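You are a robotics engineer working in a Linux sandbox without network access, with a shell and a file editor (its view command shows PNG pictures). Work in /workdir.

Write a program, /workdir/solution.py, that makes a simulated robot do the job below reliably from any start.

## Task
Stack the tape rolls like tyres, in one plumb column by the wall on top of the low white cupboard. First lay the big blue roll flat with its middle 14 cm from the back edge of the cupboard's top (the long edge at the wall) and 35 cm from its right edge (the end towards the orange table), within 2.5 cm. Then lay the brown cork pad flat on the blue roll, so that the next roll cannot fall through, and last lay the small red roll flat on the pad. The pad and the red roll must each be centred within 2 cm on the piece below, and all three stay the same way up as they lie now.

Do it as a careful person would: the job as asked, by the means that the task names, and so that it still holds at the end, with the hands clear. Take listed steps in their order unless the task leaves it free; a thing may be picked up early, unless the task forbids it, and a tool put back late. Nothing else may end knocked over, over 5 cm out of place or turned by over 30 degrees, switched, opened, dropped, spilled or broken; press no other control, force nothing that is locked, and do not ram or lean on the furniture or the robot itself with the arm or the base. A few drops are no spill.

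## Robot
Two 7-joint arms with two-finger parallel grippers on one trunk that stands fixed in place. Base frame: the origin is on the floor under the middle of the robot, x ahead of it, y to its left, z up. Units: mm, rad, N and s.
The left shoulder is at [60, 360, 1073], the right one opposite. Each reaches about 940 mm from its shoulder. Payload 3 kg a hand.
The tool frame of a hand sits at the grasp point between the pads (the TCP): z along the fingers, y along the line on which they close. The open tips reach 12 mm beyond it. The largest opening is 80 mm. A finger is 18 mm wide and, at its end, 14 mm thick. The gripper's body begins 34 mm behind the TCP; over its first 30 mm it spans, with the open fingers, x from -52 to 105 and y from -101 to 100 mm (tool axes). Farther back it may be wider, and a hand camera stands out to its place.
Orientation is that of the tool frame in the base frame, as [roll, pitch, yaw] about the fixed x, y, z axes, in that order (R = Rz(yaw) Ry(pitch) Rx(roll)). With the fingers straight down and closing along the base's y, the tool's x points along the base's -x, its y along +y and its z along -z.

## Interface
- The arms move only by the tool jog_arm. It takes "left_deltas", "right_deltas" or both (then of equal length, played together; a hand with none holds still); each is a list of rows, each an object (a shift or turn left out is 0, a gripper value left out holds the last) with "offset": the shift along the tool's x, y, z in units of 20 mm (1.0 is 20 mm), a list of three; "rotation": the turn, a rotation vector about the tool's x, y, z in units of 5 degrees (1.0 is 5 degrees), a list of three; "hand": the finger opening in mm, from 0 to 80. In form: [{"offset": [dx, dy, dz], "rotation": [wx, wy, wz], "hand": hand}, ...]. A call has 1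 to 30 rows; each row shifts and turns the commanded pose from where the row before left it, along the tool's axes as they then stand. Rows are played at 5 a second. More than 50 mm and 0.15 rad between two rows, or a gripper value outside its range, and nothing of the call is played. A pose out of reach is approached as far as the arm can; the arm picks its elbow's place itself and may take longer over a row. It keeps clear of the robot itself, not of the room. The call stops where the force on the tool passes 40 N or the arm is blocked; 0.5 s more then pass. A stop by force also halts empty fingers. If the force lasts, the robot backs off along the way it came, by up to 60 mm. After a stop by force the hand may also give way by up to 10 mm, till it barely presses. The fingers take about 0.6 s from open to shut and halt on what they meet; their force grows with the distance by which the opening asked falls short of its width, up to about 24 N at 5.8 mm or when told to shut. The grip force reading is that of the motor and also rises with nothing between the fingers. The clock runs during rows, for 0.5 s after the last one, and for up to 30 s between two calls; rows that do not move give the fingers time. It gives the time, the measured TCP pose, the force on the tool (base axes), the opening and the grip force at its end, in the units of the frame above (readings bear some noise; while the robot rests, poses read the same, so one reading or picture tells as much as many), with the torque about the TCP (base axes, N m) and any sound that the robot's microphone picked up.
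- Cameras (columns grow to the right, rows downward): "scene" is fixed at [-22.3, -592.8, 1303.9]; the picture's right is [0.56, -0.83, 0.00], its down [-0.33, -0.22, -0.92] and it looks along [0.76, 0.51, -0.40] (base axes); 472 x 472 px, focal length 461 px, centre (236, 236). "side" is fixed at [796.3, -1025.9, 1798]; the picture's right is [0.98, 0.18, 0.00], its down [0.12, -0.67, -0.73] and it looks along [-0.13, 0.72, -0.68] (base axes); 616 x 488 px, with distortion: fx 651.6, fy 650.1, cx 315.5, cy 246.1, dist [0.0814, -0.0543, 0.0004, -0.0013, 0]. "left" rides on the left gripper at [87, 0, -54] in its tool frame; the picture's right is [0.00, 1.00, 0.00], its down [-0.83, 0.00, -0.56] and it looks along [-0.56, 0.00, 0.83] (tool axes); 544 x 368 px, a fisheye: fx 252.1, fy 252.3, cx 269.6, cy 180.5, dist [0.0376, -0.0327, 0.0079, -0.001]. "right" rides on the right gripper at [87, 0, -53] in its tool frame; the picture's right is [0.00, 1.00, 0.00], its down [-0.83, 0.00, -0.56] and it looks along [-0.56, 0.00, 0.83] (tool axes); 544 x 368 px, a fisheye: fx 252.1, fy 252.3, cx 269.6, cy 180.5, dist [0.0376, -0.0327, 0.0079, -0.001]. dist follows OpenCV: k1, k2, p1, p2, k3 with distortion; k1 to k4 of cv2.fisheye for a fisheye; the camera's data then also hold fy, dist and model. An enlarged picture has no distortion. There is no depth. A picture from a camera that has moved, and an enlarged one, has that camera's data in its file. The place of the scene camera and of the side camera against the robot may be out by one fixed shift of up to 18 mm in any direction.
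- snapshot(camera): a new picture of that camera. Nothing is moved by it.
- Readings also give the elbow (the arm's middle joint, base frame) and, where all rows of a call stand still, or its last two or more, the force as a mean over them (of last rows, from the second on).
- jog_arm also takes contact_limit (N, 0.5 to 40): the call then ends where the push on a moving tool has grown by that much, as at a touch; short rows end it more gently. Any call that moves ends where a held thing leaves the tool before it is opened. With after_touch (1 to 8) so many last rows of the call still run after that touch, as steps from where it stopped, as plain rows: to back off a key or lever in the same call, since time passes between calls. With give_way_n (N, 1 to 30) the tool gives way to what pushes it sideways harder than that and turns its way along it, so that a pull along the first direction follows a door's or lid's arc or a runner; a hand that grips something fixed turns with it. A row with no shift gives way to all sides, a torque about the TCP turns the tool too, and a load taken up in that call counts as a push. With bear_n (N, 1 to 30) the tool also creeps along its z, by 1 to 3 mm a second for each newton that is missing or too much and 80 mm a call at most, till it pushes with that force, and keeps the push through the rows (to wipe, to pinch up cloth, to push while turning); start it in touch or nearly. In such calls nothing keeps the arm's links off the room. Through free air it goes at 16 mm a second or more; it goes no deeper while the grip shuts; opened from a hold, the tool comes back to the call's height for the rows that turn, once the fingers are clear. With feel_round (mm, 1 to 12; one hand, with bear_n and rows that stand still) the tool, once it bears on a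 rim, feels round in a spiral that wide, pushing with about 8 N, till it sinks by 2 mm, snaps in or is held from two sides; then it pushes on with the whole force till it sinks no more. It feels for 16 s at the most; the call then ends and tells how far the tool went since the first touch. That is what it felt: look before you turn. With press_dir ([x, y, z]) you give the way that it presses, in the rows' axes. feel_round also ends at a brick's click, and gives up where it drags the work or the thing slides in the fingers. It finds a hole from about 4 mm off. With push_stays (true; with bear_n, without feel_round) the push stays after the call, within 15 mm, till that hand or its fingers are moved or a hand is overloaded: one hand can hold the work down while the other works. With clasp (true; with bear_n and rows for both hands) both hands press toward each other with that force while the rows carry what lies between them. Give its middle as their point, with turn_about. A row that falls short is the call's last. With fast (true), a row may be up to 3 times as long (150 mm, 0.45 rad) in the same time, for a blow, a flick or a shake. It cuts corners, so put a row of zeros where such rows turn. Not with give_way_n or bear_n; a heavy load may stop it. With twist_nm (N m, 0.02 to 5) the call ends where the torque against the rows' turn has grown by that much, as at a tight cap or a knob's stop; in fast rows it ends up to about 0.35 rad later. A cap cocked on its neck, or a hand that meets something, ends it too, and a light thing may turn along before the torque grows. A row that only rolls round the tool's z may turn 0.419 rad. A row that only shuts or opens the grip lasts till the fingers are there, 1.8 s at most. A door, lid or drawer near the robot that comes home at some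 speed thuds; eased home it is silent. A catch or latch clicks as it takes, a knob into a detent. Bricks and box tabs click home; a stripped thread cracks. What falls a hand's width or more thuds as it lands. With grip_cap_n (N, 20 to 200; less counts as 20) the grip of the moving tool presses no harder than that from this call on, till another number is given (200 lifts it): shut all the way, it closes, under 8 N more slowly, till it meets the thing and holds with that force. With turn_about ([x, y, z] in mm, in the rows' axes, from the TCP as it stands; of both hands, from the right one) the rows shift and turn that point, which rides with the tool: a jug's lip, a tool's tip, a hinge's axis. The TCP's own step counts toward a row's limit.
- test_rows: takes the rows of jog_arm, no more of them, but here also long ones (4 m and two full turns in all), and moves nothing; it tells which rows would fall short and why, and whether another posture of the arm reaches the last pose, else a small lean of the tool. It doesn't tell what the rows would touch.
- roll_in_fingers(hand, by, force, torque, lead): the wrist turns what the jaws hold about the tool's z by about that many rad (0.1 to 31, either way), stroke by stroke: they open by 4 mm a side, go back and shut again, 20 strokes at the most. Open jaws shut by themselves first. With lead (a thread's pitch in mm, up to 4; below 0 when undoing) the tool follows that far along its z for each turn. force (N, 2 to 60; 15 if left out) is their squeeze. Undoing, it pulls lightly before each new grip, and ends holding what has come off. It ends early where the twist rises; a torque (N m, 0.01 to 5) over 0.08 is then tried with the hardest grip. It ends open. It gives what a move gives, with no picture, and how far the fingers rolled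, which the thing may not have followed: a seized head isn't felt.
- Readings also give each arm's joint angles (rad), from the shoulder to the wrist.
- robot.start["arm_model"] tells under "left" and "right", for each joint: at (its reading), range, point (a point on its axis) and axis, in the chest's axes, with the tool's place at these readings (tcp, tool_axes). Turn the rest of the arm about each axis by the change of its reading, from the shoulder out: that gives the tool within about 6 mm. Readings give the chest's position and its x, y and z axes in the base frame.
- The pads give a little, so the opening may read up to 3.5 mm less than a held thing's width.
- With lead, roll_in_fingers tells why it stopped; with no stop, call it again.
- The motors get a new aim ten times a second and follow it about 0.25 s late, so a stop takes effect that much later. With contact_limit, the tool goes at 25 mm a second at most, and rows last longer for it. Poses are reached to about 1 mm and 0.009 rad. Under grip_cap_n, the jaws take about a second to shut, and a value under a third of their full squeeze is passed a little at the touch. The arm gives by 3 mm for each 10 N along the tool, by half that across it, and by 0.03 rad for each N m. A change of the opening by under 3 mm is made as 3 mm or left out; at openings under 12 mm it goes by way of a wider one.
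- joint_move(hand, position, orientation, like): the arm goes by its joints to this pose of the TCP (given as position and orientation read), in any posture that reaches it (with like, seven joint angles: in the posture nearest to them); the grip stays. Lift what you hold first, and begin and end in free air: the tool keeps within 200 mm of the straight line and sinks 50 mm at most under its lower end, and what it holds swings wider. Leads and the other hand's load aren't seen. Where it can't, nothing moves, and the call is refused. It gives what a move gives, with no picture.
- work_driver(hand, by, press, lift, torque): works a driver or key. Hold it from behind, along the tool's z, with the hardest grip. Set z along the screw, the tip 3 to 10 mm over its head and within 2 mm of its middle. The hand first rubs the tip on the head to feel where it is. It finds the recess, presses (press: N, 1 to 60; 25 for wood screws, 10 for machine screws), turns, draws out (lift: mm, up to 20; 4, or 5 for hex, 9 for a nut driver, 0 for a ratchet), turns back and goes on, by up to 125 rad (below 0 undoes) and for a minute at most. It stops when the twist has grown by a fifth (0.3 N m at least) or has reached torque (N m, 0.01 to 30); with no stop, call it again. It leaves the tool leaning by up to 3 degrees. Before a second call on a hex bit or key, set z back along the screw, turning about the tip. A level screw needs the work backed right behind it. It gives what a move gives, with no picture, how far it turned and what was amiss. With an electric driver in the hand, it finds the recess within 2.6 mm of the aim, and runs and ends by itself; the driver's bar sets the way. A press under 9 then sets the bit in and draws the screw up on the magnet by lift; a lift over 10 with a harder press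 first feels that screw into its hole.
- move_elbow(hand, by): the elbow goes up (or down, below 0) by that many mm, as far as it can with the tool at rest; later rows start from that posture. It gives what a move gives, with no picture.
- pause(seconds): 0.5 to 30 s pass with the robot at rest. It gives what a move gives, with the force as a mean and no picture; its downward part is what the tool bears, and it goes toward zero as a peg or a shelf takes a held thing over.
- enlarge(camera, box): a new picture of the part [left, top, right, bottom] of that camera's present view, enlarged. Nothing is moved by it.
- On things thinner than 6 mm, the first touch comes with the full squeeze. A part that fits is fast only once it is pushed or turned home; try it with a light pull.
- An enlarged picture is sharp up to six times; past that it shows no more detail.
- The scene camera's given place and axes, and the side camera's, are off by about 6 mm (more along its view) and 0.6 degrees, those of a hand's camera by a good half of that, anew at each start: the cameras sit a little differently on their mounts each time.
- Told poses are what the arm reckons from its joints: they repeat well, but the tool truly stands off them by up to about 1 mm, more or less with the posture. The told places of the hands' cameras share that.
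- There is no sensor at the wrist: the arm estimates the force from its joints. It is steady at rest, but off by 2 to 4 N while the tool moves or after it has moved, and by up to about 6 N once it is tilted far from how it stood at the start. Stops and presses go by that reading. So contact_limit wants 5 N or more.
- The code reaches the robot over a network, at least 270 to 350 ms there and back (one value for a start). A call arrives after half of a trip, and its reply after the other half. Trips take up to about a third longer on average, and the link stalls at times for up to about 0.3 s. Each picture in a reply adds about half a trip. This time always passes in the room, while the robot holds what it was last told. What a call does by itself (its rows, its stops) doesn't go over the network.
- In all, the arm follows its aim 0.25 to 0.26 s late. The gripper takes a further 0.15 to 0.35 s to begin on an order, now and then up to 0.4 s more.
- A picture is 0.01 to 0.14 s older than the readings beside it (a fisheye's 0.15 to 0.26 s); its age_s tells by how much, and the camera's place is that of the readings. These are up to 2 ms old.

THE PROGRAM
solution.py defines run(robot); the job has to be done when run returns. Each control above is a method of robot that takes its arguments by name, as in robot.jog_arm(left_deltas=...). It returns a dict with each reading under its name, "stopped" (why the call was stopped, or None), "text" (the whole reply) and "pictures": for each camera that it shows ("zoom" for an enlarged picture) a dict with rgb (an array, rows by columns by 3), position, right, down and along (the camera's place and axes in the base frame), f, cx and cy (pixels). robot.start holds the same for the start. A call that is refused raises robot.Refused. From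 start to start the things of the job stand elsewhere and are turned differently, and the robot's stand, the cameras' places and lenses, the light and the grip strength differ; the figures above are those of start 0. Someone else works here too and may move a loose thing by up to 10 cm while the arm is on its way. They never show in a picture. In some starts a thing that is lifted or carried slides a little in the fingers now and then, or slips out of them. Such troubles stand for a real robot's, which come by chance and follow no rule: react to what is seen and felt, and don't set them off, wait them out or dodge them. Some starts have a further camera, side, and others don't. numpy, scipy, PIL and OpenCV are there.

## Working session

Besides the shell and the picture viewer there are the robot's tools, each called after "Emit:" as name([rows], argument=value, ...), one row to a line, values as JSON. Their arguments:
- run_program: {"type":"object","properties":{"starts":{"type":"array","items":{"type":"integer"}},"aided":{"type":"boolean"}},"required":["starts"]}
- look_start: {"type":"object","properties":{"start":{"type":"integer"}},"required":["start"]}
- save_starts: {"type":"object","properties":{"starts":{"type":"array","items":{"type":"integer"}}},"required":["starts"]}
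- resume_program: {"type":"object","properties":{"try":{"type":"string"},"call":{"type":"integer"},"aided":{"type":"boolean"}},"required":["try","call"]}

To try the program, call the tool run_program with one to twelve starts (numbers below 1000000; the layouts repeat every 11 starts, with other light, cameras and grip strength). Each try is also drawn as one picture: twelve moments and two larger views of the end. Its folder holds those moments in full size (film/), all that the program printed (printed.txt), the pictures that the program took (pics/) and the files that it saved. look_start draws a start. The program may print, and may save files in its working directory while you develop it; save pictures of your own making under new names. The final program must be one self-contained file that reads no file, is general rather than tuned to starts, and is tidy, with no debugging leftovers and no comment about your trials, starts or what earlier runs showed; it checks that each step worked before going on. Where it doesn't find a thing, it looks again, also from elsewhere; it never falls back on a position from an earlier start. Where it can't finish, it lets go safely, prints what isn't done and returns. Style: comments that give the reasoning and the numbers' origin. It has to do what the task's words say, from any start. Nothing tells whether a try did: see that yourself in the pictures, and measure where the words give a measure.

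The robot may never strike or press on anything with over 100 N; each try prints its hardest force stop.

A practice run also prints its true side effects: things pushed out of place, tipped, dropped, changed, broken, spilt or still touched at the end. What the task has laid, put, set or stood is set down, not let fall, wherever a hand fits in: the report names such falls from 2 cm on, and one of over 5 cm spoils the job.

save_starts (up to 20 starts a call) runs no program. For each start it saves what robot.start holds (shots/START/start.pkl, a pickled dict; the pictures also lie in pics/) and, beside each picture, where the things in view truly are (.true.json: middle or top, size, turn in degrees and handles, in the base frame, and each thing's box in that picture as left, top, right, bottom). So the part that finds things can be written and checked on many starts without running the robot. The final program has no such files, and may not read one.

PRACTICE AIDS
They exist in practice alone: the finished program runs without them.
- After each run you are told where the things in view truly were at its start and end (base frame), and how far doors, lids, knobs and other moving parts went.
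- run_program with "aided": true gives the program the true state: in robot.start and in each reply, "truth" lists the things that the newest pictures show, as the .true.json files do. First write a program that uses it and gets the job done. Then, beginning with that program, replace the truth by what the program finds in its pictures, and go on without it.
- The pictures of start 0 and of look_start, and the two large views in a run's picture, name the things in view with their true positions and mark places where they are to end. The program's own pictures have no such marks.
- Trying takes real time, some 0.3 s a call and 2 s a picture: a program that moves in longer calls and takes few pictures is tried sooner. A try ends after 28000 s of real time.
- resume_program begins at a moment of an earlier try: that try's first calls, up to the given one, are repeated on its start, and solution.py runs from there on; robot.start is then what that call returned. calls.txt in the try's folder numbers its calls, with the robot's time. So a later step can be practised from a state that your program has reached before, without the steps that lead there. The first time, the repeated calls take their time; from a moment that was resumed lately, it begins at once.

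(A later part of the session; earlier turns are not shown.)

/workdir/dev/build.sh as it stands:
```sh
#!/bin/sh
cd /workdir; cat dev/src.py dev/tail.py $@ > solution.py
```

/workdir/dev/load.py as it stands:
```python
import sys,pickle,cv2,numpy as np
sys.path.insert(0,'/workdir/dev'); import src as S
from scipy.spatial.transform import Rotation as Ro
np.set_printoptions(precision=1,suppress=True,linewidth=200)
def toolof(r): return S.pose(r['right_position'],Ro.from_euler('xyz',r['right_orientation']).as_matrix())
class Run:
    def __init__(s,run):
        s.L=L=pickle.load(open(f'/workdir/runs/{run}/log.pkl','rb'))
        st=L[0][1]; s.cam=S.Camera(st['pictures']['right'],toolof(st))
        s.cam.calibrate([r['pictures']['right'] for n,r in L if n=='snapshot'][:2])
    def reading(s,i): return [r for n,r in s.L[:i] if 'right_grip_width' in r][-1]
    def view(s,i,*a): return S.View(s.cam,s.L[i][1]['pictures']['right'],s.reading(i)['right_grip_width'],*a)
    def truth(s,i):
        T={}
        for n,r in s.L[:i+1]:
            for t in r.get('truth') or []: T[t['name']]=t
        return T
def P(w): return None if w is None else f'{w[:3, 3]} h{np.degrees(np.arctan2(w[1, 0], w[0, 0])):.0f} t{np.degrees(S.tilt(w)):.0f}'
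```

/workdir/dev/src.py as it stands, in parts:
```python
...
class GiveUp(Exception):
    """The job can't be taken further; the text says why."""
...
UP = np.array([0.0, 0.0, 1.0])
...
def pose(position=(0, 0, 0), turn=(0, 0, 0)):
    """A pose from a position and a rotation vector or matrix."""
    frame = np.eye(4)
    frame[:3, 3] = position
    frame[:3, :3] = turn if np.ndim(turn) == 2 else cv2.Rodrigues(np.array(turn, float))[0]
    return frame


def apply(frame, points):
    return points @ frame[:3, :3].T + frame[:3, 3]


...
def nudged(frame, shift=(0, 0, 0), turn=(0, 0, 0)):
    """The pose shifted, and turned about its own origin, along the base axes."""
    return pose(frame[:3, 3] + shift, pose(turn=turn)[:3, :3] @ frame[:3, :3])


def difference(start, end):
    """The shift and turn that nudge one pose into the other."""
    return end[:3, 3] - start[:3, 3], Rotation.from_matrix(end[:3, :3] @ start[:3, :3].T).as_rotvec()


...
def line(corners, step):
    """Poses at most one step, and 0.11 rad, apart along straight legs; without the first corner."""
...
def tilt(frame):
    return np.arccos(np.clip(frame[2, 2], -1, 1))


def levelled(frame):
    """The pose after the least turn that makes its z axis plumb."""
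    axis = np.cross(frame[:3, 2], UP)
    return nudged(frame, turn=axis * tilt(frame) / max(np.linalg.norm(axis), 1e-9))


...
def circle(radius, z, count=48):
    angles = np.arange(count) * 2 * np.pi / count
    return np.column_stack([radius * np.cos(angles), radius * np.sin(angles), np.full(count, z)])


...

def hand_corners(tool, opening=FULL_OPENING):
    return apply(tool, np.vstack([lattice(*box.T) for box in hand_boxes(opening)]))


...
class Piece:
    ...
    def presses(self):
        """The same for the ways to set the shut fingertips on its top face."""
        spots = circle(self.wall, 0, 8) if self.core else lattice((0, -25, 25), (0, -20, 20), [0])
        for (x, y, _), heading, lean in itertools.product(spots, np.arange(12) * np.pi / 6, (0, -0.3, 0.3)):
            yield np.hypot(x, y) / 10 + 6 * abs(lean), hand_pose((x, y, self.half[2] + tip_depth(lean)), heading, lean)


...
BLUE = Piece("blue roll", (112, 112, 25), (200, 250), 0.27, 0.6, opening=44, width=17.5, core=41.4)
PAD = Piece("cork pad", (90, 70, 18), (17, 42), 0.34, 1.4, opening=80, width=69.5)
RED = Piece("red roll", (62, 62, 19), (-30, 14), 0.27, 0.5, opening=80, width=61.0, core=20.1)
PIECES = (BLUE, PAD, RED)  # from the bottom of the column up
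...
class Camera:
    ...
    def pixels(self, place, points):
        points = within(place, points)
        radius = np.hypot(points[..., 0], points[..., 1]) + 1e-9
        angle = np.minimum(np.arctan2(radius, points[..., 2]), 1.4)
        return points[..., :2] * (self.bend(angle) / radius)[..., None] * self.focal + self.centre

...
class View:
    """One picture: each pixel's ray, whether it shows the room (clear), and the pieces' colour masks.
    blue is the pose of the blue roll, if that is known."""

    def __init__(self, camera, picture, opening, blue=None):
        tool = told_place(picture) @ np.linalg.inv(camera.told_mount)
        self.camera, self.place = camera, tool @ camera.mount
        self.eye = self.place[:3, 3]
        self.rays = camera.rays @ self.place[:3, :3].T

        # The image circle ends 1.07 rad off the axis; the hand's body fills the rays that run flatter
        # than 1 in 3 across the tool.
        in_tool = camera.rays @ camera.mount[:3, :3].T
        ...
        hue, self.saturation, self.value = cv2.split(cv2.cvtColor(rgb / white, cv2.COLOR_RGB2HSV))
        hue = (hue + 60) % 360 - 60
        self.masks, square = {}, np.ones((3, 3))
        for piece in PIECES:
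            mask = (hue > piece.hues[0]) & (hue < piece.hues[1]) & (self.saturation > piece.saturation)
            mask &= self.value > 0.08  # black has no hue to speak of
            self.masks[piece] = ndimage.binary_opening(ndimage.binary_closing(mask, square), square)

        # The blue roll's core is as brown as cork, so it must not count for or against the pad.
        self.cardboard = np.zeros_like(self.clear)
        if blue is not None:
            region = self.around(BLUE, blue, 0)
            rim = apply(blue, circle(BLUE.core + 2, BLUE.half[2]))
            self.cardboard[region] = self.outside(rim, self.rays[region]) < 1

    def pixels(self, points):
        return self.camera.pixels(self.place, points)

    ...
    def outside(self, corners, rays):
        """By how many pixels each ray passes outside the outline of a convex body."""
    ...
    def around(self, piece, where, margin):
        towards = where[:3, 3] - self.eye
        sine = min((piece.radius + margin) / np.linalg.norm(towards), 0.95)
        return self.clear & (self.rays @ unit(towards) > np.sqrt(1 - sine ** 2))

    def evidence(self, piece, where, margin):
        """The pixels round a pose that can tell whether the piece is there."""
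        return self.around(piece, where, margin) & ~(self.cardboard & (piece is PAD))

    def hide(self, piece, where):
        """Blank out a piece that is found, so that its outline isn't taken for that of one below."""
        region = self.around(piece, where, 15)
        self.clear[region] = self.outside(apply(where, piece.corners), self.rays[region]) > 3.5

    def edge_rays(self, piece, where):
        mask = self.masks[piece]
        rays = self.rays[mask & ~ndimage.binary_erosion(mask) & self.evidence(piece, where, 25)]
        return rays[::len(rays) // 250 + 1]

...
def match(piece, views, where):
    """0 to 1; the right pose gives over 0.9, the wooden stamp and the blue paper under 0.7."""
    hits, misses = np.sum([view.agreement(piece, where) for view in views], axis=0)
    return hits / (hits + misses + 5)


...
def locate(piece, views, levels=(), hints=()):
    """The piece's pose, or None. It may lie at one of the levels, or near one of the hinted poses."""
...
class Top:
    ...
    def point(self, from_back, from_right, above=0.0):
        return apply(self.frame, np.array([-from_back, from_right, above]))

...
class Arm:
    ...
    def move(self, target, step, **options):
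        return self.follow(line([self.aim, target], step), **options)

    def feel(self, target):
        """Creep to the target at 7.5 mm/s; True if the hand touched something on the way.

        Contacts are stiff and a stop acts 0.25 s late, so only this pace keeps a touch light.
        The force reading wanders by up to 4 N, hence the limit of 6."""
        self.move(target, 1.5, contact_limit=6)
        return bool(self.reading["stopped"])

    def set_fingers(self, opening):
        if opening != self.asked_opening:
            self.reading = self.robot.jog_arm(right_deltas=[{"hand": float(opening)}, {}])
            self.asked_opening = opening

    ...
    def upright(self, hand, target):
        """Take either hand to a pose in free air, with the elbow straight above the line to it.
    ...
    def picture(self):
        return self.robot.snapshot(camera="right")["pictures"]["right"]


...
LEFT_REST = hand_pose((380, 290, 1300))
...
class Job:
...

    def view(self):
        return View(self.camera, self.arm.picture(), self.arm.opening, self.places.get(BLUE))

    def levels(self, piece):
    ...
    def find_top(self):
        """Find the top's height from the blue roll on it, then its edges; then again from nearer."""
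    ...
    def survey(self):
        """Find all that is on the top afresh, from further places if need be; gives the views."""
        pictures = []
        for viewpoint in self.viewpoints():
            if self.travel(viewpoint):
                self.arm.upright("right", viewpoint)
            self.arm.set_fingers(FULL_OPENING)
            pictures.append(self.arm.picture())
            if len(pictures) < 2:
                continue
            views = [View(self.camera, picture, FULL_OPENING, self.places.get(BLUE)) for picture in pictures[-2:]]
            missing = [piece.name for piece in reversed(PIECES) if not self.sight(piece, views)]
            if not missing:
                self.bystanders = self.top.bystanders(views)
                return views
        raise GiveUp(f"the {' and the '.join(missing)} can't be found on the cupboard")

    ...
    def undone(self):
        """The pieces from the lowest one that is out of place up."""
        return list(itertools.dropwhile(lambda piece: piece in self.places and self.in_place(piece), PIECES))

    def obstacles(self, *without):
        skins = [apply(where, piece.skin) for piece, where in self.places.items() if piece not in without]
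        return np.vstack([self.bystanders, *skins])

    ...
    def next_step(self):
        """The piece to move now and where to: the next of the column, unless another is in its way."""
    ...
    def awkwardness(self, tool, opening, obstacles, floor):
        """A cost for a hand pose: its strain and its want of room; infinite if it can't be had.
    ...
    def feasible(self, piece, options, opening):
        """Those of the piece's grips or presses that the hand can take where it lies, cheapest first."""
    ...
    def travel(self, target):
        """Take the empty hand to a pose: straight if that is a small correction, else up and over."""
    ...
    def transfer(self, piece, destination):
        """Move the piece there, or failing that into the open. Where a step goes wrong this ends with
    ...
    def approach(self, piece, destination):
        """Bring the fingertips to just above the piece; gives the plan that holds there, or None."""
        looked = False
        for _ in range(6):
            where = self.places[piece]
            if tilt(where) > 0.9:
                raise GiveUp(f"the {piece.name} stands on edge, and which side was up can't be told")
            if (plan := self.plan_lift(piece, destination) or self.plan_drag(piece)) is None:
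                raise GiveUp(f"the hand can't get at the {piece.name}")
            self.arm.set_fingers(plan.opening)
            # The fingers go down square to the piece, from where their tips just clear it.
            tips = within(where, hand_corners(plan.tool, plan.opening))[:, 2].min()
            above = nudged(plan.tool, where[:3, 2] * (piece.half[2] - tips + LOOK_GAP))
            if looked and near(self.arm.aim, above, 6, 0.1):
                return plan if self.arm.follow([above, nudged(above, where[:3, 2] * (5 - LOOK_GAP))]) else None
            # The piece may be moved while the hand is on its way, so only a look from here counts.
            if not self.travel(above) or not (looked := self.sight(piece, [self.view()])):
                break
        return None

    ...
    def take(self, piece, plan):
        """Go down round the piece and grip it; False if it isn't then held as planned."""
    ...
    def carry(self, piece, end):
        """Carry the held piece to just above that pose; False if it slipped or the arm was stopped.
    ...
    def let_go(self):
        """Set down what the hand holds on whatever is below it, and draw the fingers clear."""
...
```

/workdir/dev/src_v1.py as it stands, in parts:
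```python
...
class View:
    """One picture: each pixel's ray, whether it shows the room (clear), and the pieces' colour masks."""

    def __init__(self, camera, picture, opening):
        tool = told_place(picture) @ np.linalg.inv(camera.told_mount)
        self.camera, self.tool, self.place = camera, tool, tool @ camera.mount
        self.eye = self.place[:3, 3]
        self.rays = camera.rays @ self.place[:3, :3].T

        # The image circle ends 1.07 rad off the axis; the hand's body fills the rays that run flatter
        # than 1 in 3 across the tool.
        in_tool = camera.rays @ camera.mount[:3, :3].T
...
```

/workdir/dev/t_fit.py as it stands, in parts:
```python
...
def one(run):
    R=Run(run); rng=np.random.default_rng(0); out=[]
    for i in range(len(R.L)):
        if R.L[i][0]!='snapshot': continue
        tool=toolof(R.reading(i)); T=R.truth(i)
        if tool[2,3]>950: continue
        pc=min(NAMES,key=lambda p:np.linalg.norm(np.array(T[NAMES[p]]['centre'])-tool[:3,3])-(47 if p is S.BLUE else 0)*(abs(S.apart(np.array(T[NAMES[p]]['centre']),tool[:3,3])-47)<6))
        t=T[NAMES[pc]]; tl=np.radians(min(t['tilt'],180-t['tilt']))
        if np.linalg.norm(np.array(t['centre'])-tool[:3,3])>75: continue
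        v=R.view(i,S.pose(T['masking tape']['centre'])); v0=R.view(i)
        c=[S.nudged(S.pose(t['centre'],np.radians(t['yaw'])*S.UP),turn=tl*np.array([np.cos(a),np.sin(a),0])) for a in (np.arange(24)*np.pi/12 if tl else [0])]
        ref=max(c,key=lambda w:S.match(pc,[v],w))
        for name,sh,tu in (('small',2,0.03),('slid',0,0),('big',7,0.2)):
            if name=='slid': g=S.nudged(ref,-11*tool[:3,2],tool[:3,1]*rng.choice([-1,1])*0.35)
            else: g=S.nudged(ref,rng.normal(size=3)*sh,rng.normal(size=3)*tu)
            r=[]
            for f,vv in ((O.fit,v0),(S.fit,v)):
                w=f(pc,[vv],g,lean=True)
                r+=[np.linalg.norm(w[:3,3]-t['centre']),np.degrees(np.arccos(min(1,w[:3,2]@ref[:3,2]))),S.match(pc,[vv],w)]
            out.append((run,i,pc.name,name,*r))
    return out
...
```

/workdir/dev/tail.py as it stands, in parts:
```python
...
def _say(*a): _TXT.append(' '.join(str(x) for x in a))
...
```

```bash
cd /workdir && cat > dev/t_end.py <<'E'
"""the last survey of each run, with and without leaving out the core"""
import sys,glob,os,re; sys.path.insert(0,'/workdir/dev')
from load import *
from multiprocessing import Pool
def one(run):
    R=Run(run); idx=[k for k in range(len(R.L)) if R.L[k][0]=='snapshot'][-2:]
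    tr=[l for l in open(f'/workdir/runs/{run}/trace.txt') if 'sight' in l][-3:]
    H=[]
    for l in tr:
        m=re.search(r'\[\s*([-\d.]+)\s+([-\d.]+)\s+([-\d.]+)\s*\] h(-?\d+)',l); H.append(S.pose([float(x) for x in m.groups()[:3]],np.radians(float(m[4]))*S.UP))
    out=run
    for blue in (None,H[2]):
        vs=[R.view(k,blue) for k in idx]; out+=' |'
        for pc,h in zip(S.PIECES[::-1],H):
            w=S.locate(pc,vs,[800,825,843],[S.nudged(h,(2,-2,1))])
            if w is None: out+=' None'; continue
            out+=f' {w[:3,3]-h[:3,3]} t{np.degrees(S.tilt(w)):.0f} {S.match(pc,vs,w):.2f}'
            for v in vs: v.hide(pc,w)
    return out
runs=[os.path.basename(r) for r in sorted(glob.glob('/workdir/runs/*')) if os.path.basename(r)[:3] in sys.argv[1:]]
with Pool(4) as p: print('\n'.join(p.map(one,runs)))
E
python3 dev/t_end.py 006 007 009
```

```text
006_start33 | [ 0.  -0.1 -0. ] t0 0.98 [-0.   0.1  0.2] t0 0.98 [ 0.  0. -0.] t0 0.98 | [ 0.  -0.1 -0. ] t0 0.98 [-0.3  0.1  0.7] t0 0.92 [ 0.  0. -0.] t0 0.98
006_start41 | [ 0.  -0.  -0.1] t0 0.98 [0.1 0.1 0.1] t0 0.97 [-0. -0.  0.] t0 0.98 | [ 0.  -0.  -0.1] t0 0.98 [0.3 0.6 0.1] t0 0.92 [-0. -0.  0.] t0 0.98
007_start44 | [ 0. -0. -0.] t0 0.98 [ 0.  -0.   0.1] t0 0.98 [ 0. -0. -0.] t0 0.98 | [ 0. -0. -0.] t0 0.98 [-0.3  0.   0.7] t0 0.92 [ 0. -0.  0.] t0 0.98
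007_start45 | [-0.  0. -0.] t0 0.99 [ 0.2  0.  -0.1] t0 0.97 [-0.  0. -0.] t0 0.98 | [-0.  0. -0.] t0 0.99 [ 0.8  0.1 -0.3] t0 0.94 [-0.   0.  -0.1] t0 0.98
007_start46 | [-0.   0.1 -0. ] t0 0.98 [-0.  -0.   0.2] t0 0.98 [ 0.  -0.   0.1] t0 0.98 | [-0.   0.1 -0. ] t0 0.98 [-0.9 -0.3  1.5] t0 0.91 [ 0.  -0.   0.1] t0 0.98
007_start47 | [-0. -0. -0.] t0 0.98 [-0.  -0.   0.2] t0 0.98 [-0.1 -0.  -0. ] t0 0.98 | [-0. -0. -0.] t0 0.98 [-0.6 -0.2  1.7] t0 0.91 [-0.1  0.  -0. ] t0 0.98
007_start48 | [ 0. -0. -0.] t0 0.99 [ 0. -0.  0.] t0 0.98 [-0.  0.  0.] t0 0.98 | [ 0. -0. -0.] t0 0.99 [ 0.5 -0.1  0. ] t0 0.93 [-0.   0.   0.1] t0 0.98
007_start49 | [-2.5  3.6  3.2] t0 0.98 [-2.5  3.5  2.9] t0 0.98 [-2.7  3.6  3.3] t0 0.98 | [-2.5  3.6  3.2] t0 0.98 [-2.8  3.7  5.8] t0 0.93 [-2.7  3.6  3.1] t0 0.98
007_start50 | [-0.  0. -0.] t0 0.99 [0.  0.1 0.1] t0 0.97 [-0.   0.   0.1] t0 0.98 | [-0.  0. -0.] t0 0.99 [ 0.6  0.8 -0.5] t0 0.90 [ 0.   0.1 -0. ] t0 0.98
007_start51 | [-145.5  211.6   -5.7] t0 0.96 [-89.5  34.1  -3.4] t0 1.00 [ 90.9 -34.2   3.8] t0 1.00 | [-145.5  211.6   -5.7] t0 0.96 [-89.7  34.1  -3.4] t0 1.00 [ 90.9 -34.2   3.8] t0 1.00
007_start53 | [-0. -0. -0.] t0 0.99 [0.1 0.  0. ] t0 0.98 [ 0. -0.  0.] t0 0.98 | [-0. -0. -0.] t0 0.99 [ 0.8 -0.3 -0.4] t0 0.93 [ 0.  -0.1  0. ] t0 0.98
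007_start54 | [-0.1  0.  -0. ] t0 0.98 [ 0.1 -0.   0. ] t0 0.98 [-0.  0. -0.] t0 0.98 | [-0.1  0.  -0. ] t0 0.98 [ 0.6  0.1 -0.7] t0 0.93 [-0.  0.  0.] t0 0.98
009_start51 | [-0. -0.  0.] t0 0.99 [0.2 0.  0. ] t0 0.98 [-0.1  0.   0. ] t0 0.98 | [-0. -0.  0.] t0 0.99 [ 0.7  0.  -0.3] t0 0.94 [-0.1  0.1 -0.1] t0 0.98
```

```bash
cd /workdir && python3 - <<'E'
s=open('dev/src.py').read()
def rep(a,b,n=1):
    global s
    assert s.count(a)==n,(a,s.count(a))
    s=s.replace(a,b)
rep('''colour masks.
    blue is the pose of the blue roll, if that is known."""

    def __init__(self, camera, picture, opening, blue=None):''','''colour masks."""

    def __init__(self, camera, picture, opening):''')
a=s.index("\n        # The blue roll's core is as brown"); b=s.index("\n    def pixels(self, points):")
s=s[:a]+s[b:]
a=s.index("    def evidence("); b=s.index("    def hide(")
s=s[:a]+s[b:]
rep("self.evidence(","self.around(",2)
rep('''    def hide(self, piece, where):
        """Blank out a piece that is found, so that its outline isn't taken for that of one below."""
        region = self.around(piece, where, 15)
        self.clear[region] = self.outside(apply(where, piece.corners), self.rays[region]) > 3.5
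''','''    def hide(self, piece, where, part=None):
        """Blank out a piece that is found, or a part of it, so that it isn't taken for another's outline."""
        region = self.around(piece, where, 15)
        corners = apply(where, piece.corners if part is None else part)
        self.clear[region] = self.outside(corners, self.rays[region]) > 3.5
''')
rep('''    def view(self):
        return View(self.camera, self.arm.picture(), self.arm.opening, self.places.get(BLUE))
''','''    def close_look(self, piece):
        view = View(self.camera, self.arm.picture(), self.arm.opening)
        if piece is PAD:  # the blue roll's core is as brown as cork
            view.hide(BLUE, self.places[BLUE], circle(BLUE.core + 1, BLUE.half[2]))
        return view
''')
rep("FULL_OPENING, self.places.get(BLUE))","FULL_OPENING)")
s=s.replace("self.view()","self.close_look(piece)")
open('dev/src.py','w').write(s)
t=open('dev/t_fit.py').read()
t=t.replace("v=R.view(i,S.pose(T['masking tape']['centre'])); v0=R.view(i)","v=R.view(i); v0=R.view(i)\n        if pc is S.PAD: v.hide(S.BLUE,S.pose(T['masking tape']['centre']),S.circle(42.4,12.5))")
open('dev/t_fit.py','w').write(t)
E
python3 dev/t_fit.py 009 010 | head -9 | sed 's/old.*|//'; awk 'length>120' dev/src.py
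cat > dev/x_spots.py <<'E'


# puts the pieces in awkward places first, then lets the job run
MOST_STEPS = 30
_do = Job.do
def shove(self, piece, xy, heading=None):
    """drag the piece to xy, as far as it goes"""
    self.survey()
    where = self.places[piece]
    if heading is not None:
        plan = self.approach(piece, where[:3, 3])
        if plan and self.take(piece, plan):
            h = np.arctan2(self.places[piece][1, 0], self.places[piece][0, 0])
            self.carry(piece, nudged(levelled(self.places[piece]), turn=((heading - h + np.pi / 2) % np.pi - np.pi / 2) * UP))
        self.let_go(); self.survey(); where = self.places[piece]
    end = pose((*xy, where[2, 3]), where[:3, :3])
    others = self.obstacles(piece)
    for _, press in self.feasible(piece, piece.presses(), 0):
        if self.awkwardness(end @ press, 0, others, self.top.level) < np.inf: break
    else:
        _say('  SHOVE impossible', piece.name, xy); return
    self.arm.set_fingers(0)
    self.travel(nudged(where @ press, 8 * UP))
    if self.arm.feel(nudged(where @ press, -5 * UP)):
        for p in line([self.arm.aim, nudged(self.arm.aim, difference(where, end)[0])], 150):
            self.arm.move(pose((*p[:2, 3], self.arm.aim[2, 3]), p[:3, :3]), 8, bear_n=6)
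    self.let_go()
    _say('  SHOVE', piece.name, xy)
def do(self):
    self.arm.upright("left", LEFT_REST)
    self.find_top()
    T = self.top; pl = {p: w[:3, 3] for p, w in self.places.items()}
    key = (round(T.frame[0, 3] / 50) * 50, round(pl[BLUE][0] / 20) * 20)
    _say('  KEY', key)
    if key[0] > 900:      # far: pad on the column's place, red at the wall
        shove(self, RED, T.point(36, 520)[:2]); shove(self, PAD, T.point(140, 370)[:2])
    elif key[0] > 800:    # pad flat at the wall, red beside the stamp
        shove(self, PAD, T.point(42, 480)[:2], np.pi / 2); shove(self, RED, T.point(110, 150)[:2])
    elif key[0] > 680:    # blue at the wall, pad against it
        shove(self, BLUE, T.point(62, 250)[:2]); shove(self, PAD, T.point(156, 270)[:2], np.pi / 2)
    elif key[1] == 440:   # pad near the shoulder, red on the column's place
        shove(self, PAD, (292, -350), np.pi / 2); shove(self, RED, T.point(150, 380)[:2])
    elif key[1] in (320, 340):   # red against the pad, blue beside the stamp
        shove(self, BLUE, T.point(185, 80)[:2]); shove(self, RED, pl[PAD][:2] + (70, -5))
    else:                 # pad by the stamp
        shove(self, BLUE, T.point(280, 300)[:2]) if False else None
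        shove(self, PAD, T.point(120, 170)[:2], 0.0)
    self.survey()
    _say('  ===== GO -> ')
    for _ in range(MOST_STEPS):
        if not self.undone(): return
        self.transfer(*self.next_step()); self.survey()
    raise GiveUp('too many')
Job.do = do
E
dev/build.sh dev/x_spots.py
```

```text
blue roll small 34  new med [1.4 0.3] bad 0 rej 0
blue roll slid 34  new med [1.7 0.4] bad 6 rej 6
blue roll big 34  new med [1.4 0.3] bad 0 rej 0
cork pad small 74  new med [1.4 0.5] bad 0 rej 0
cork pad slid 74  new med [1.5 0.5] bad 4 rej 4
cork pad big 74  new med [1.5 0.5] bad 1 rej 1
red roll small 58  new med [1.4 0.6] bad 0 rej 0
red roll slid 58  new med [1.4 0.6] bad 2 rej 1
red roll big 58  new med [1.4 0.8] bad 8 rej 7
            if self.arm.holds(piece) and self.see_held(piece, self.close_look(piece)) and near(self.places[piece], where, 12, 0.4):
```

Emit:
run_program(starts=[0,24,28,10,23,26], aided=true)

```text
start 0: the program ran to its end; ended at 65 s after 36 calls; force stops 0; side effects: none; picture: runs/011_start0/film.png
truly, at the start (base frame, mm): masking tape middle [651.0, -256.0, 812.0], turned 92.0 degrees; cupboard top top [748.0, -60.0, 800.0], turned -90.0 degrees; cork pad middle [679.0, -129.0, 809.0], turned 161.0 degrees; insulating tape middle [634.0, 15.0, 809.0], turned -59.0 degrees; square plywood template middle [675.0, 164.0, 802.0], turned -97.0 degrees; rubber stamp middle [848.0, -380.0, 839.0], turned -90.0 degrees; chequered paper square middle [455.0, -695.0, 760.0], its own corners [[364.0, -616.0, 761.0], [376.0, -786.0, 760.0], [546.0, -774.0, 760.0], [534.0, -604.0, 760.0]], 100% lying open; top left parts cabinet drawer middle [851.0, -644.0, 1008.0], slid to 0.0 (shut 0.0, open 125.0); blue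 paper square middle [660.0, -690.0, 760.0], its own corners [[583.0, -598.0, 760.0], [568.0, -767.0, 761.0], [737.0, -782.0, 761.0], [752.0, -613.0, 760.0]], 100% lying open; second left parts cabinet drawer middle [851.0, -644.0, 935.0], slid to 0.0 (shut 0.0, open 125.0)
truly, at the end (base frame, mm): masking tape middle [651.0, -256.0, 812.0], turned 92.0 degrees; cupboard top top [748.0, -60.0, 800.0], turned -90.0 degrees; cork pad middle [802.0, -89.0, 809.0], turned 161.0 degrees; insulating tape middle [634.0, 15.0, 809.0], turned -59.0 degrees; rubber stamp middle [848.0, -380.0, 839.0], turned -90.0 degrees; top left parts cabinet drawer middle [851.0, -644.0, 1008.0], slid to 0.0 (shut 0.0, open 125.0)
truly, parts that move: top left parts cabinet drawer slides from 0 (shut) to 125 (open) mm: 0 at the start, 0 to 0 on the way, 0 at the end; second left parts cabinet drawer slides from 0 (shut) to 125 (open) mm: 0 at the start, 0 to 0 on the way, 0 at the end; right cupboard door turns from 0 (shut) to 108 (open) degrees: 0 at the start, 0 to 0 on the way, 0 at the end
Stopped: there is no free spot for the cork pad. Not in place: blue roll, cork pad, red roll.
steps: ['GO']

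start 24: the program ran to its end; ended at 166 s after 84 calls; force stops 1, the hardest at 40 N; side effects: none; picture: runs/011_start24/film.png
truly, at the start (base frame, mm): masking tape middle [516.0, -364.0, 812.0], turned 176.0 degrees; cupboard top top [648.0, -60.0, 800.0], turned -90.0 degrees; cork pad middle [582.0, -68.0, 809.0], turned 178.0 degrees; insulating tape middle [664.0, -261.0, 809.0], turned -3.0 degrees; square plywood template middle [575.0, 96.0, 802.0], turned -97.0 degrees; top left parts cabinet drawer middle [751.0, -644.0, 1008.0], slid to 0.0 (shut 0.0, open 125.0); second left parts cabinet drawer middle [751.0, -644.0, 935.0], slid to 0.0 (shut 0.0, open 125.0); rubber stamp middle [748.0, -380.0, 839.0], turned -90.0 degrees; blue paper square middle [560.0, -690.0, 760.0], its own corners [[483.0, -598.0, 760.0], [468.0, -767.0, 761.0], [637.0, -782.0, 761.0], [652.0, -613.0, 760.0]], 100% lying open; chequered paper square middle [355.0, -695.0, 760.0], its own corners [[264.0, -616.0, 761.0], [276.0, -786.0, 760.0], [446.0, -774.0, 760.0], [434.0, -604.0, 760.0]], 100% lying open; third left parts cabinet drawer middle [751.0, -644.0, 862.0], slid to 0.0 (shut 0.0, open 125.0); top second parts cabinet drawer middle [751.0, -741.0, 1008.0], slid to 0.0 (shut 0.0, open 125.0); second second parts cabinet drawer middle [751.0, -741.0, 935.0], slid to 0.0 (shut 0.0, open 125.0); bottom left parts cabinet drawer middle [751.0, -644.0, 789.0], slid to 0.0 (shut 0.0, open 125.0)
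truly, at the end (base frame, mm): masking tape middle [704.0, -113.0, 812.0], turned 175.0 degrees; cupboard top top [648.0, -60.0, 800.0], turned -90.0 degrees; cork pad middle [775.0, 10.0, 809.0], turned 94.0 degrees; insulating tape middle [735.0, -312.0, 809.0], turned -3.0 degrees; rubber stamp middle [748.0, -380.0, 839.0], turned -90.0 degrees; top left parts cabinet drawer middle [751.0, -644.0, 1008.0], slid to 0.0 (shut 0.0, open 125.0); second left parts cabinet drawer middle [751.0, -644.0, 935.0], slid to 0.0 (shut 0.0, open 125.0)
truly, parts that move: top left parts cabinet drawer slides from 0 (shut) to 125 (open) mm: 0 at the start, 0 to 0 on the way, 0 at the end; second left parts cabinet drawer slides from 0 (shut) to 125 (open) mm: 0 at the start, 0 to 0 on the way, 0 at the end; third left parts cabinet drawer slides from 0 (shut) to 125 (open) mm: 0 at the start, 0 to 0 on the way, 0 at the end; top second parts cabinet drawer slides from 0 (shut) to 125 (open) mm: 0 at the start, 0 to 0 on the way, 0 at the end; second second parts cabinet drawer slides from 0 (shut) to 125 (open) mm: 0 at the start, 0 to 0 on the way, 0 at the end; bottom left parts cabinet drawer slides from 0 (shut) to 125 (open) mm: 0 at the start, 0 to 0 on the way, 0 at the end; right cupboard door turns from 0 (shut) to 108 (open) degrees: 0 at the start, 0 to 0 on the way, 0 at the end; third second parts cabinet drawer slides from 0 (shut) to 125 (open) mm: 0 at the start, 0 to 0 on the way, 0 at the end
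Stopped: the hand can't get at the cork pad. Not in place: cork pad, red roll.
steps: ['GO', 'blue', 'cork']

start 28: the program ran to its end; ended at 244 s after 129 calls; force stops 1, the hardest at 40 N; side effects: none; picture: runs/011_start28/film.png
truly, at the start (base frame, mm): masking tape middle [400.0, -342.0, 812.0], turned 90.0 degrees; cupboard top top [498.0, -60.0, 800.0], turned -90.0 degrees; cork pad middle [436.0, -167.0, 809.0], turned 118.0 degrees; insulating tape middle [360.0, -55.0, 809.0], turned -72.0 degrees; rubber stamp middle [598.0, -380.0, 839.0], turned -90.0 degrees; top left parts cabinet drawer middle [601.0, -644.0, 1008.0], slid to 0.0 (shut 0.0, open 125.0); second left parts cabinet drawer middle [601.0, -644.0, 935.0], slid to 0.0 (shut 0.0, open 125.0); square plywood template middle [425.0, 174.0, 802.0], turned -97.0 degrees; third left parts cabinet drawer middle [601.0, -644.0, 862.0], slid to 0.0 (shut 0.0, open 125.0); bottom left parts cabinet drawer middle [601.0, -644.0, 789.0], slid to 0.0 (shut 0.0, open 125.0); blue paper square middle [410.0, -690.0, 760.0], its own corners [[333.0, -598.0, 760.0], [318.0, -767.0, 761.0], [487.0, -782.0, 761.0], [502.0, -613.0, 760.0]], 100% lying open; top second parts cabinet drawer middle [601.0, -741.0, 1008.0], slid to 0.0 (shut 0.0, open 125.0); second second parts cabinet drawer middle [601.0, -741.0, 935.0], slid to 0.0 (shut 0.0, open 125.0); third second parts cabinet drawer middle [601.0, -741.0, 862.0], slid to 0.0 (shut 0.0, open 125.0); chequered paper square middle [205.0, -695.0, 760.0], its own corners [[114.0, -616.0, 761.0], [126.0, -786.0, 760.0], [296.0, -774.0, 760.0], [284.0, -604.0, 760.0]], 100% lying open; bottom second parts cabinet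 drawer middle [601.0, -741.0, 789.0], slid to 0.0 (shut 0.0, open 125.0)
truly, at the end (base frame, mm): masking tape middle [545.0, -105.0, 812.0], turned 93.0 degrees; cupboard top top [498.0, -60.0, 800.0], turned -90.0 degrees; cork pad middle [545.0, -104.0, 834.0], turned 90.0 degrees; insulating tape middle [546.0, -104.0, 852.0], turned -73.0 degrees; rubber stamp middle [598.0, -380.0, 839.0], turned -90.0 degrees; top left parts cabinet drawer middle [601.0, -644.0, 1008.0], slid to 0.0 (shut 0.0, open 125.0); second left parts cabinet drawer middle [601.0, -644.0, 935.0], slid to 0.0 (shut 0.0, open 125.0)
truly, parts that move: top left parts cabinet drawer slides from 0 (shut) to 125 (open) mm: 0 at the start, 0 to 0 on the way, 0 at the end; second left parts cabinet drawer slides from 0 (shut) to 125 (open) mm: 0 at the start, 0 to 0 on the way, 0 at the end; third left parts cabinet drawer slides from 0 (shut) to 125 (open) mm: 0 at the start, 0 to 0 on the way, 0 at the end; bottom left parts cabinet drawer slides from 0 (shut) to 125 (open) mm: 0 at the start, 0 to 0 on the way, 0 at the end; top second parts cabinet drawer slides from 0 (shut) to 125 (open) mm: 0 at the start, 0 to 0 on the way, 0 at the end; second second parts cabinet drawer slides from 0 (shut) to 125 (open) mm: 0 at the start, 0 to 0 on the way, 0 at the end; third second parts cabinet drawer slides from 0 (shut) to 125 (open) mm: 0 at the start, 0 to 0 on the way, 0 at the end; bottom second parts cabinet drawer slides from 0 (shut) to 125 (open) mm: 0 at the start, 0 to 0 on the way, 0 at the end
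Done: the blue roll, the cork pad and the red roll stand in one column.
steps: ['GO', 'blue', 'cork', 'red']

start 10: the program ran to its end; ended at 300 s after 162 calls; force stops 1, the hardest at 40 N; side effects: none; picture: runs/011_start10/film.png
truly, at the start (base frame, mm): masking tape middle [444.0, -246.0, 812.0], turned -20.0 degrees; cupboard top top [448.0, -60.0, 800.0], turned -90.0 degrees; cork pad middle [322.0, -240.0, 809.0], turned 95.0 degrees; insulating tape middle [372.0, -107.0, 809.0], turned -17.0 degrees; rubber stamp middle [548.0, -380.0, 839.0], turned -90.0 degrees; square plywood template middle [375.0, 111.0, 802.0], turned -97.0 degrees; top left parts cabinet drawer middle [551.0, -644.0, 1008.0], slid to 0.0 (shut 0.0, open 125.0); second left parts cabinet drawer middle [551.0, -644.0, 935.0], slid to 0.0 (shut 0.0, open 125.0); third left parts cabinet drawer middle [551.0, -644.0, 862.0], slid to 0.0 (shut 0.0, open 125.0); bottom left parts cabinet drawer middle [551.0, -644.0, 789.0], slid to 0.0 (shut 0.0, open 125.0); top second parts cabinet drawer middle [551.0, -741.0, 1008.0], slid to 0.0 (shut 0.0, open 125.0); second second parts cabinet drawer middle [551.0, -741.0, 935.0], slid to 0.0 (shut 0.0, open 125.0); blue paper square middle [360.0, -690.0, 760.0], its own corners [[283.0, -598.0, 760.0], [268.0, -767.0, 761.0], [437.0, -782.0, 761.0], [452.0, -613.0, 760.0]], 100% lying open; third second parts cabinet drawer middle [551.0, -741.0, 862.0], slid to 0.0 (shut 0.0, open 125.0)
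truly, at the end (base frame, mm): masking tape middle [512.0, -108.0, 812.0], turned -20.0 degrees; cupboard top top [448.0, -60.0, 800.0], turned -90.0 degrees; cork pad middle [512.0, -108.0, 834.0], turned 90.0 degrees; insulating tape middle [513.0, -108.0, 852.0], turned -17.0 degrees; rubber stamp middle [548.0, -380.0, 839.0], turned -90.0 degrees; top left parts cabinet drawer middle [551.0, -644.0, 1008.0], slid to 0.0 (shut 0.0, open 125.0); second left parts cabinet drawer middle [551.0, -644.0, 935.0], slid to 0.0 (shut 0.0, open 125.0)
truly, parts that move: top left parts cabinet drawer slides from 0 (shut) to 125 (open) mm: 0 at the start, 0 to 0 on the way, 0 at the end; second left parts cabinet drawer slides from 0 (shut) to 125 (open) mm: 0 at the start, 0 to 0 on the way, 0 at the end; third left parts cabinet drawer slides from 0 (shut) to 125 (open) mm: 0 at the start, 0 to 0 on the way, 0 at the end; bottom left parts cabinet drawer slides from 0 (shut) to 125 (open) mm: 0 at the start, 0 to 0 on the way, 0 at the end; top second parts cabinet drawer slides from 0 (shut) to 125 (open) mm: 0 at the start, 0 to 0 on the way, 0 at the end; second second parts cabinet drawer slides from 0 (shut) to 125 (open) mm: 0 at the start, 0 to 0 on the way, 0 at the end; third second parts cabinet drawer slides from 0 (shut) to 125 (open) mm: 0 at the start, 0 to 0 on the way, 0 at the end; right cupboard door turns from 0 (shut) to 108 (open) degrees: 0 at the start, 0 to 0 on the way, 0 at the end
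Done: the blue roll, the cork pad and the red roll stand in one column.
steps: ['GO', 'red', 'blue', 'cork', 'cork', 'red']

start 23: the program ran to its end; ended at 247 s after 132 calls; force stops 0; side effects: none; picture: runs/011_start23/film.png
truly, at the start (base frame, mm): masking tape middle [334.0, -367.0, 812.0], turned -16.0 degrees; cupboard top top [448.0, -60.0, 800.0], turned -90.0 degrees; cork pad middle [352.0, -86.0, 809.0], turned 95.0 degrees; insulating tape middle [449.0, -238.0, 809.0], turned 153.0 degrees; top left parts cabinet drawer middle [551.0, -644.0, 1008.0], slid to 0.0 (shut 0.0, open 125.0); second left parts cabinet drawer middle [551.0, -644.0, 935.0], slid to 0.0 (shut 0.0, open 125.0); rubber stamp middle [548.0, -380.0, 839.0], turned -90.0 degrees; third left parts cabinet drawer middle [551.0, -644.0, 862.0], slid to 0.0 (shut 0.0, open 125.0); square plywood template middle [375.0, 84.0, 802.0], turned -97.0 degrees; top second parts cabinet drawer middle [551.0, -741.0, 1008.0], slid to 0.0 (shut 0.0, open 125.0); second second parts cabinet drawer middle [551.0, -741.0, 935.0], slid to 0.0 (shut 0.0, open 125.0); bottom left parts cabinet drawer middle [551.0, -644.0, 789.0], slid to 0.0 (shut 0.0, open 125.0); third second parts cabinet drawer middle [551.0, -741.0, 862.0], slid to 0.0 (shut 0.0, open 125.0); blue paper square middle [360.0, -690.0, 760.0], its own corners [[283.0, -598.0, 760.0], [268.0, -767.0, 761.0], [437.0, -782.0, 761.0], [452.0, -613.0, 760.0]], 100% lying open; bottom second parts cabinet drawer middle [551.0, -741.0, 789.0], slid to 0.0 (shut 0.0, open 125.0); top third parts cabinet drawer middle [551.0, -838.0, 1008.0], slid to 0.0 (shut 0.0, open 125.0)
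truly, at the end (base frame, mm): masking tape middle [508.0, -109.0, 812.0], turned -15.0 degrees; cupboard top top [448.0, -60.0, 800.0], turned -90.0 degrees; cork pad middle [508.0, -109.0, 834.0], turned 95.0 degrees; insulating tape middle [507.0, -109.0, 852.0], turned 156.0 degrees; rubber stamp middle [548.0, -380.0, 839.0], turned -90.0 degrees; top left parts cabinet drawer middle [551.0, -644.0, 1008.0], slid to 0.0 (shut 0.0, open 125.0); second left parts cabinet drawer middle [551.0, -644.0, 935.0], slid to 0.0 (shut 0.0, open 125.0)
truly, parts that move: top left parts cabinet drawer slides from 0 (shut) to 125 (open) mm: 0 at the start, 0 to 0 on the way, 0 at the end; second left parts cabinet drawer slides from 0 (shut) to 125 (open) mm: 0 at the start, 0 to 0 on the way, 0 at the end; third left parts cabinet drawer slides from 0 (shut) to 125 (open) mm: 0 at the start, 0 to 0 on the way, 0 at the end; top second parts cabinet drawer slides from 0 (shut) to 125 (open) mm: 0 at the start, 0 to 0 on the way, 0 at the end; second second parts cabinet drawer slides from 0 (shut) to 125 (open) mm: 0 at the start, 0 to 0 on the way, 0 at the end; bottom left parts cabinet drawer slides from 0 (shut) to 125 (open) mm: 0 at the start, 0 to 0 on the way, 0 at the end; third second parts cabinet drawer slides from 0 (shut) to 125 (open) mm: 0 at the start, 0 to 0 on the way, 0 at the end; bottom second parts cabinet drawer slides from 0 (shut) to 125 (open) mm: 0 at the start, 0 to 0 on the way, 0 at the end
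Done: the blue roll, the cork pad and the red roll stand in one column.
steps: ['GO', 'red', 'blue', 'cork', 'red']

start 26: the program ran to its end; ended at 246 s after 130 calls; force stops 0; side effects: none; picture: runs/011_start26/film.png
truly, at the start (base frame, mm): masking tape middle [375.0, -392.0, 812.0], turned -4.0 degrees; cupboard top top [448.0, -110.0, 800.0], turned -90.0 degrees; cork pad middle [389.0, -257.0, 809.0], turned -76.0 degrees; insulating tape middle [362.0, -94.0, 809.0], turned -54.0 degrees; square plywood template middle [375.0, 72.0, 802.0], turned -97.0 degrees; rubber stamp middle [548.0, -430.0, 839.0], turned -90.0 degrees; top left parts cabinet drawer middle [551.0, -694.0, 1008.0], slid to 0.0 (shut 0.0, open 125.0); second left parts cabinet drawer middle [551.0, -694.0, 935.0], slid to 0.0 (shut 0.0, open 125.0); third left parts cabinet drawer middle [551.0, -694.0, 862.0], slid to 0.0 (shut 0.0, open 125.0); top second parts cabinet drawer middle [551.0, -792.0, 1008.0], slid to 0.0 (shut 0.0, open 125.0); second second parts cabinet drawer middle [551.0, -792.0, 935.0], slid to 0.0 (shut 0.0, open 125.0); bottom left parts cabinet drawer middle [551.0, -694.0, 789.0], slid to 0.0 (shut 0.0, open 125.0); blue paper square middle [360.0, -740.0, 760.0], its own corners [[283.0, -648.0, 760.0], [268.0, -817.0, 761.0], [437.0, -832.0, 761.0], [452.0, -663.0, 760.0]], 100% lying open; third second parts cabinet drawer middle [551.0, -792.0, 862.0], slid to 0.0 (shut 0.0, open 125.0)
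truly, at the end (base frame, mm): masking tape middle [513.0, -161.0, 812.0], turned -16.0 degrees; cupboard top top [448.0, -110.0, 800.0], turned -90.0 degrees; cork pad middle [513.0, -162.0, 834.0], turned 0.0 degrees; insulating tape middle [515.0, -162.0, 852.0], turned -54.0 degrees; rubber stamp middle [548.0, -430.0, 839.0], turned -90.0 degrees; top left parts cabinet drawer middle [551.0, -694.0, 1008.0], slid to 0.0 (shut 0.0, open 125.0); second left parts cabinet drawer middle [551.0, -694.0, 935.0], slid to 0.0 (shut 0.0, open 125.0)
truly, parts that move: top left parts cabinet drawer slides from 0 (shut) to 125 (open) mm: 0 at the start, 0 to 0 on the way, 0 at the end; second left parts cabinet drawer slides from 0 (shut) to 125 (open) mm: 0 at the start, 0 to 0 on the way, 0 at the end; third left parts cabinet drawer slides from 0 (shut) to 125 (open) mm: 0 at the start, 0 to 0 on the way, 0 at the end; top second parts cabinet drawer slides from 0 (shut) to 125 (open) mm: 0 at the start, 0 to 0 on the way, 0 at the end; second second parts cabinet drawer slides from 0 (shut) to 125 (open) mm: 0 at the start, 0 to 0 on the way, 0 at the end; bottom left parts cabinet drawer slides from 0 (shut) to 125 (open) mm: 0 at the start, 0 to 0 on the way, 0 at the end; third second parts cabinet drawer slides from 0 (shut) to 125 (open) mm: 0 at the start, 0 to 0 on the way, 0 at the end; right cupboard door turns from 0 (shut) to 108 (open) degrees: 0 at the start, 0 to 0 on the way, 0 at the end
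Done: the blue roll, the cork pad and the red roll stand in one column.
steps: ['GO', 'blue', 'cork', 'cork', 'red']
```

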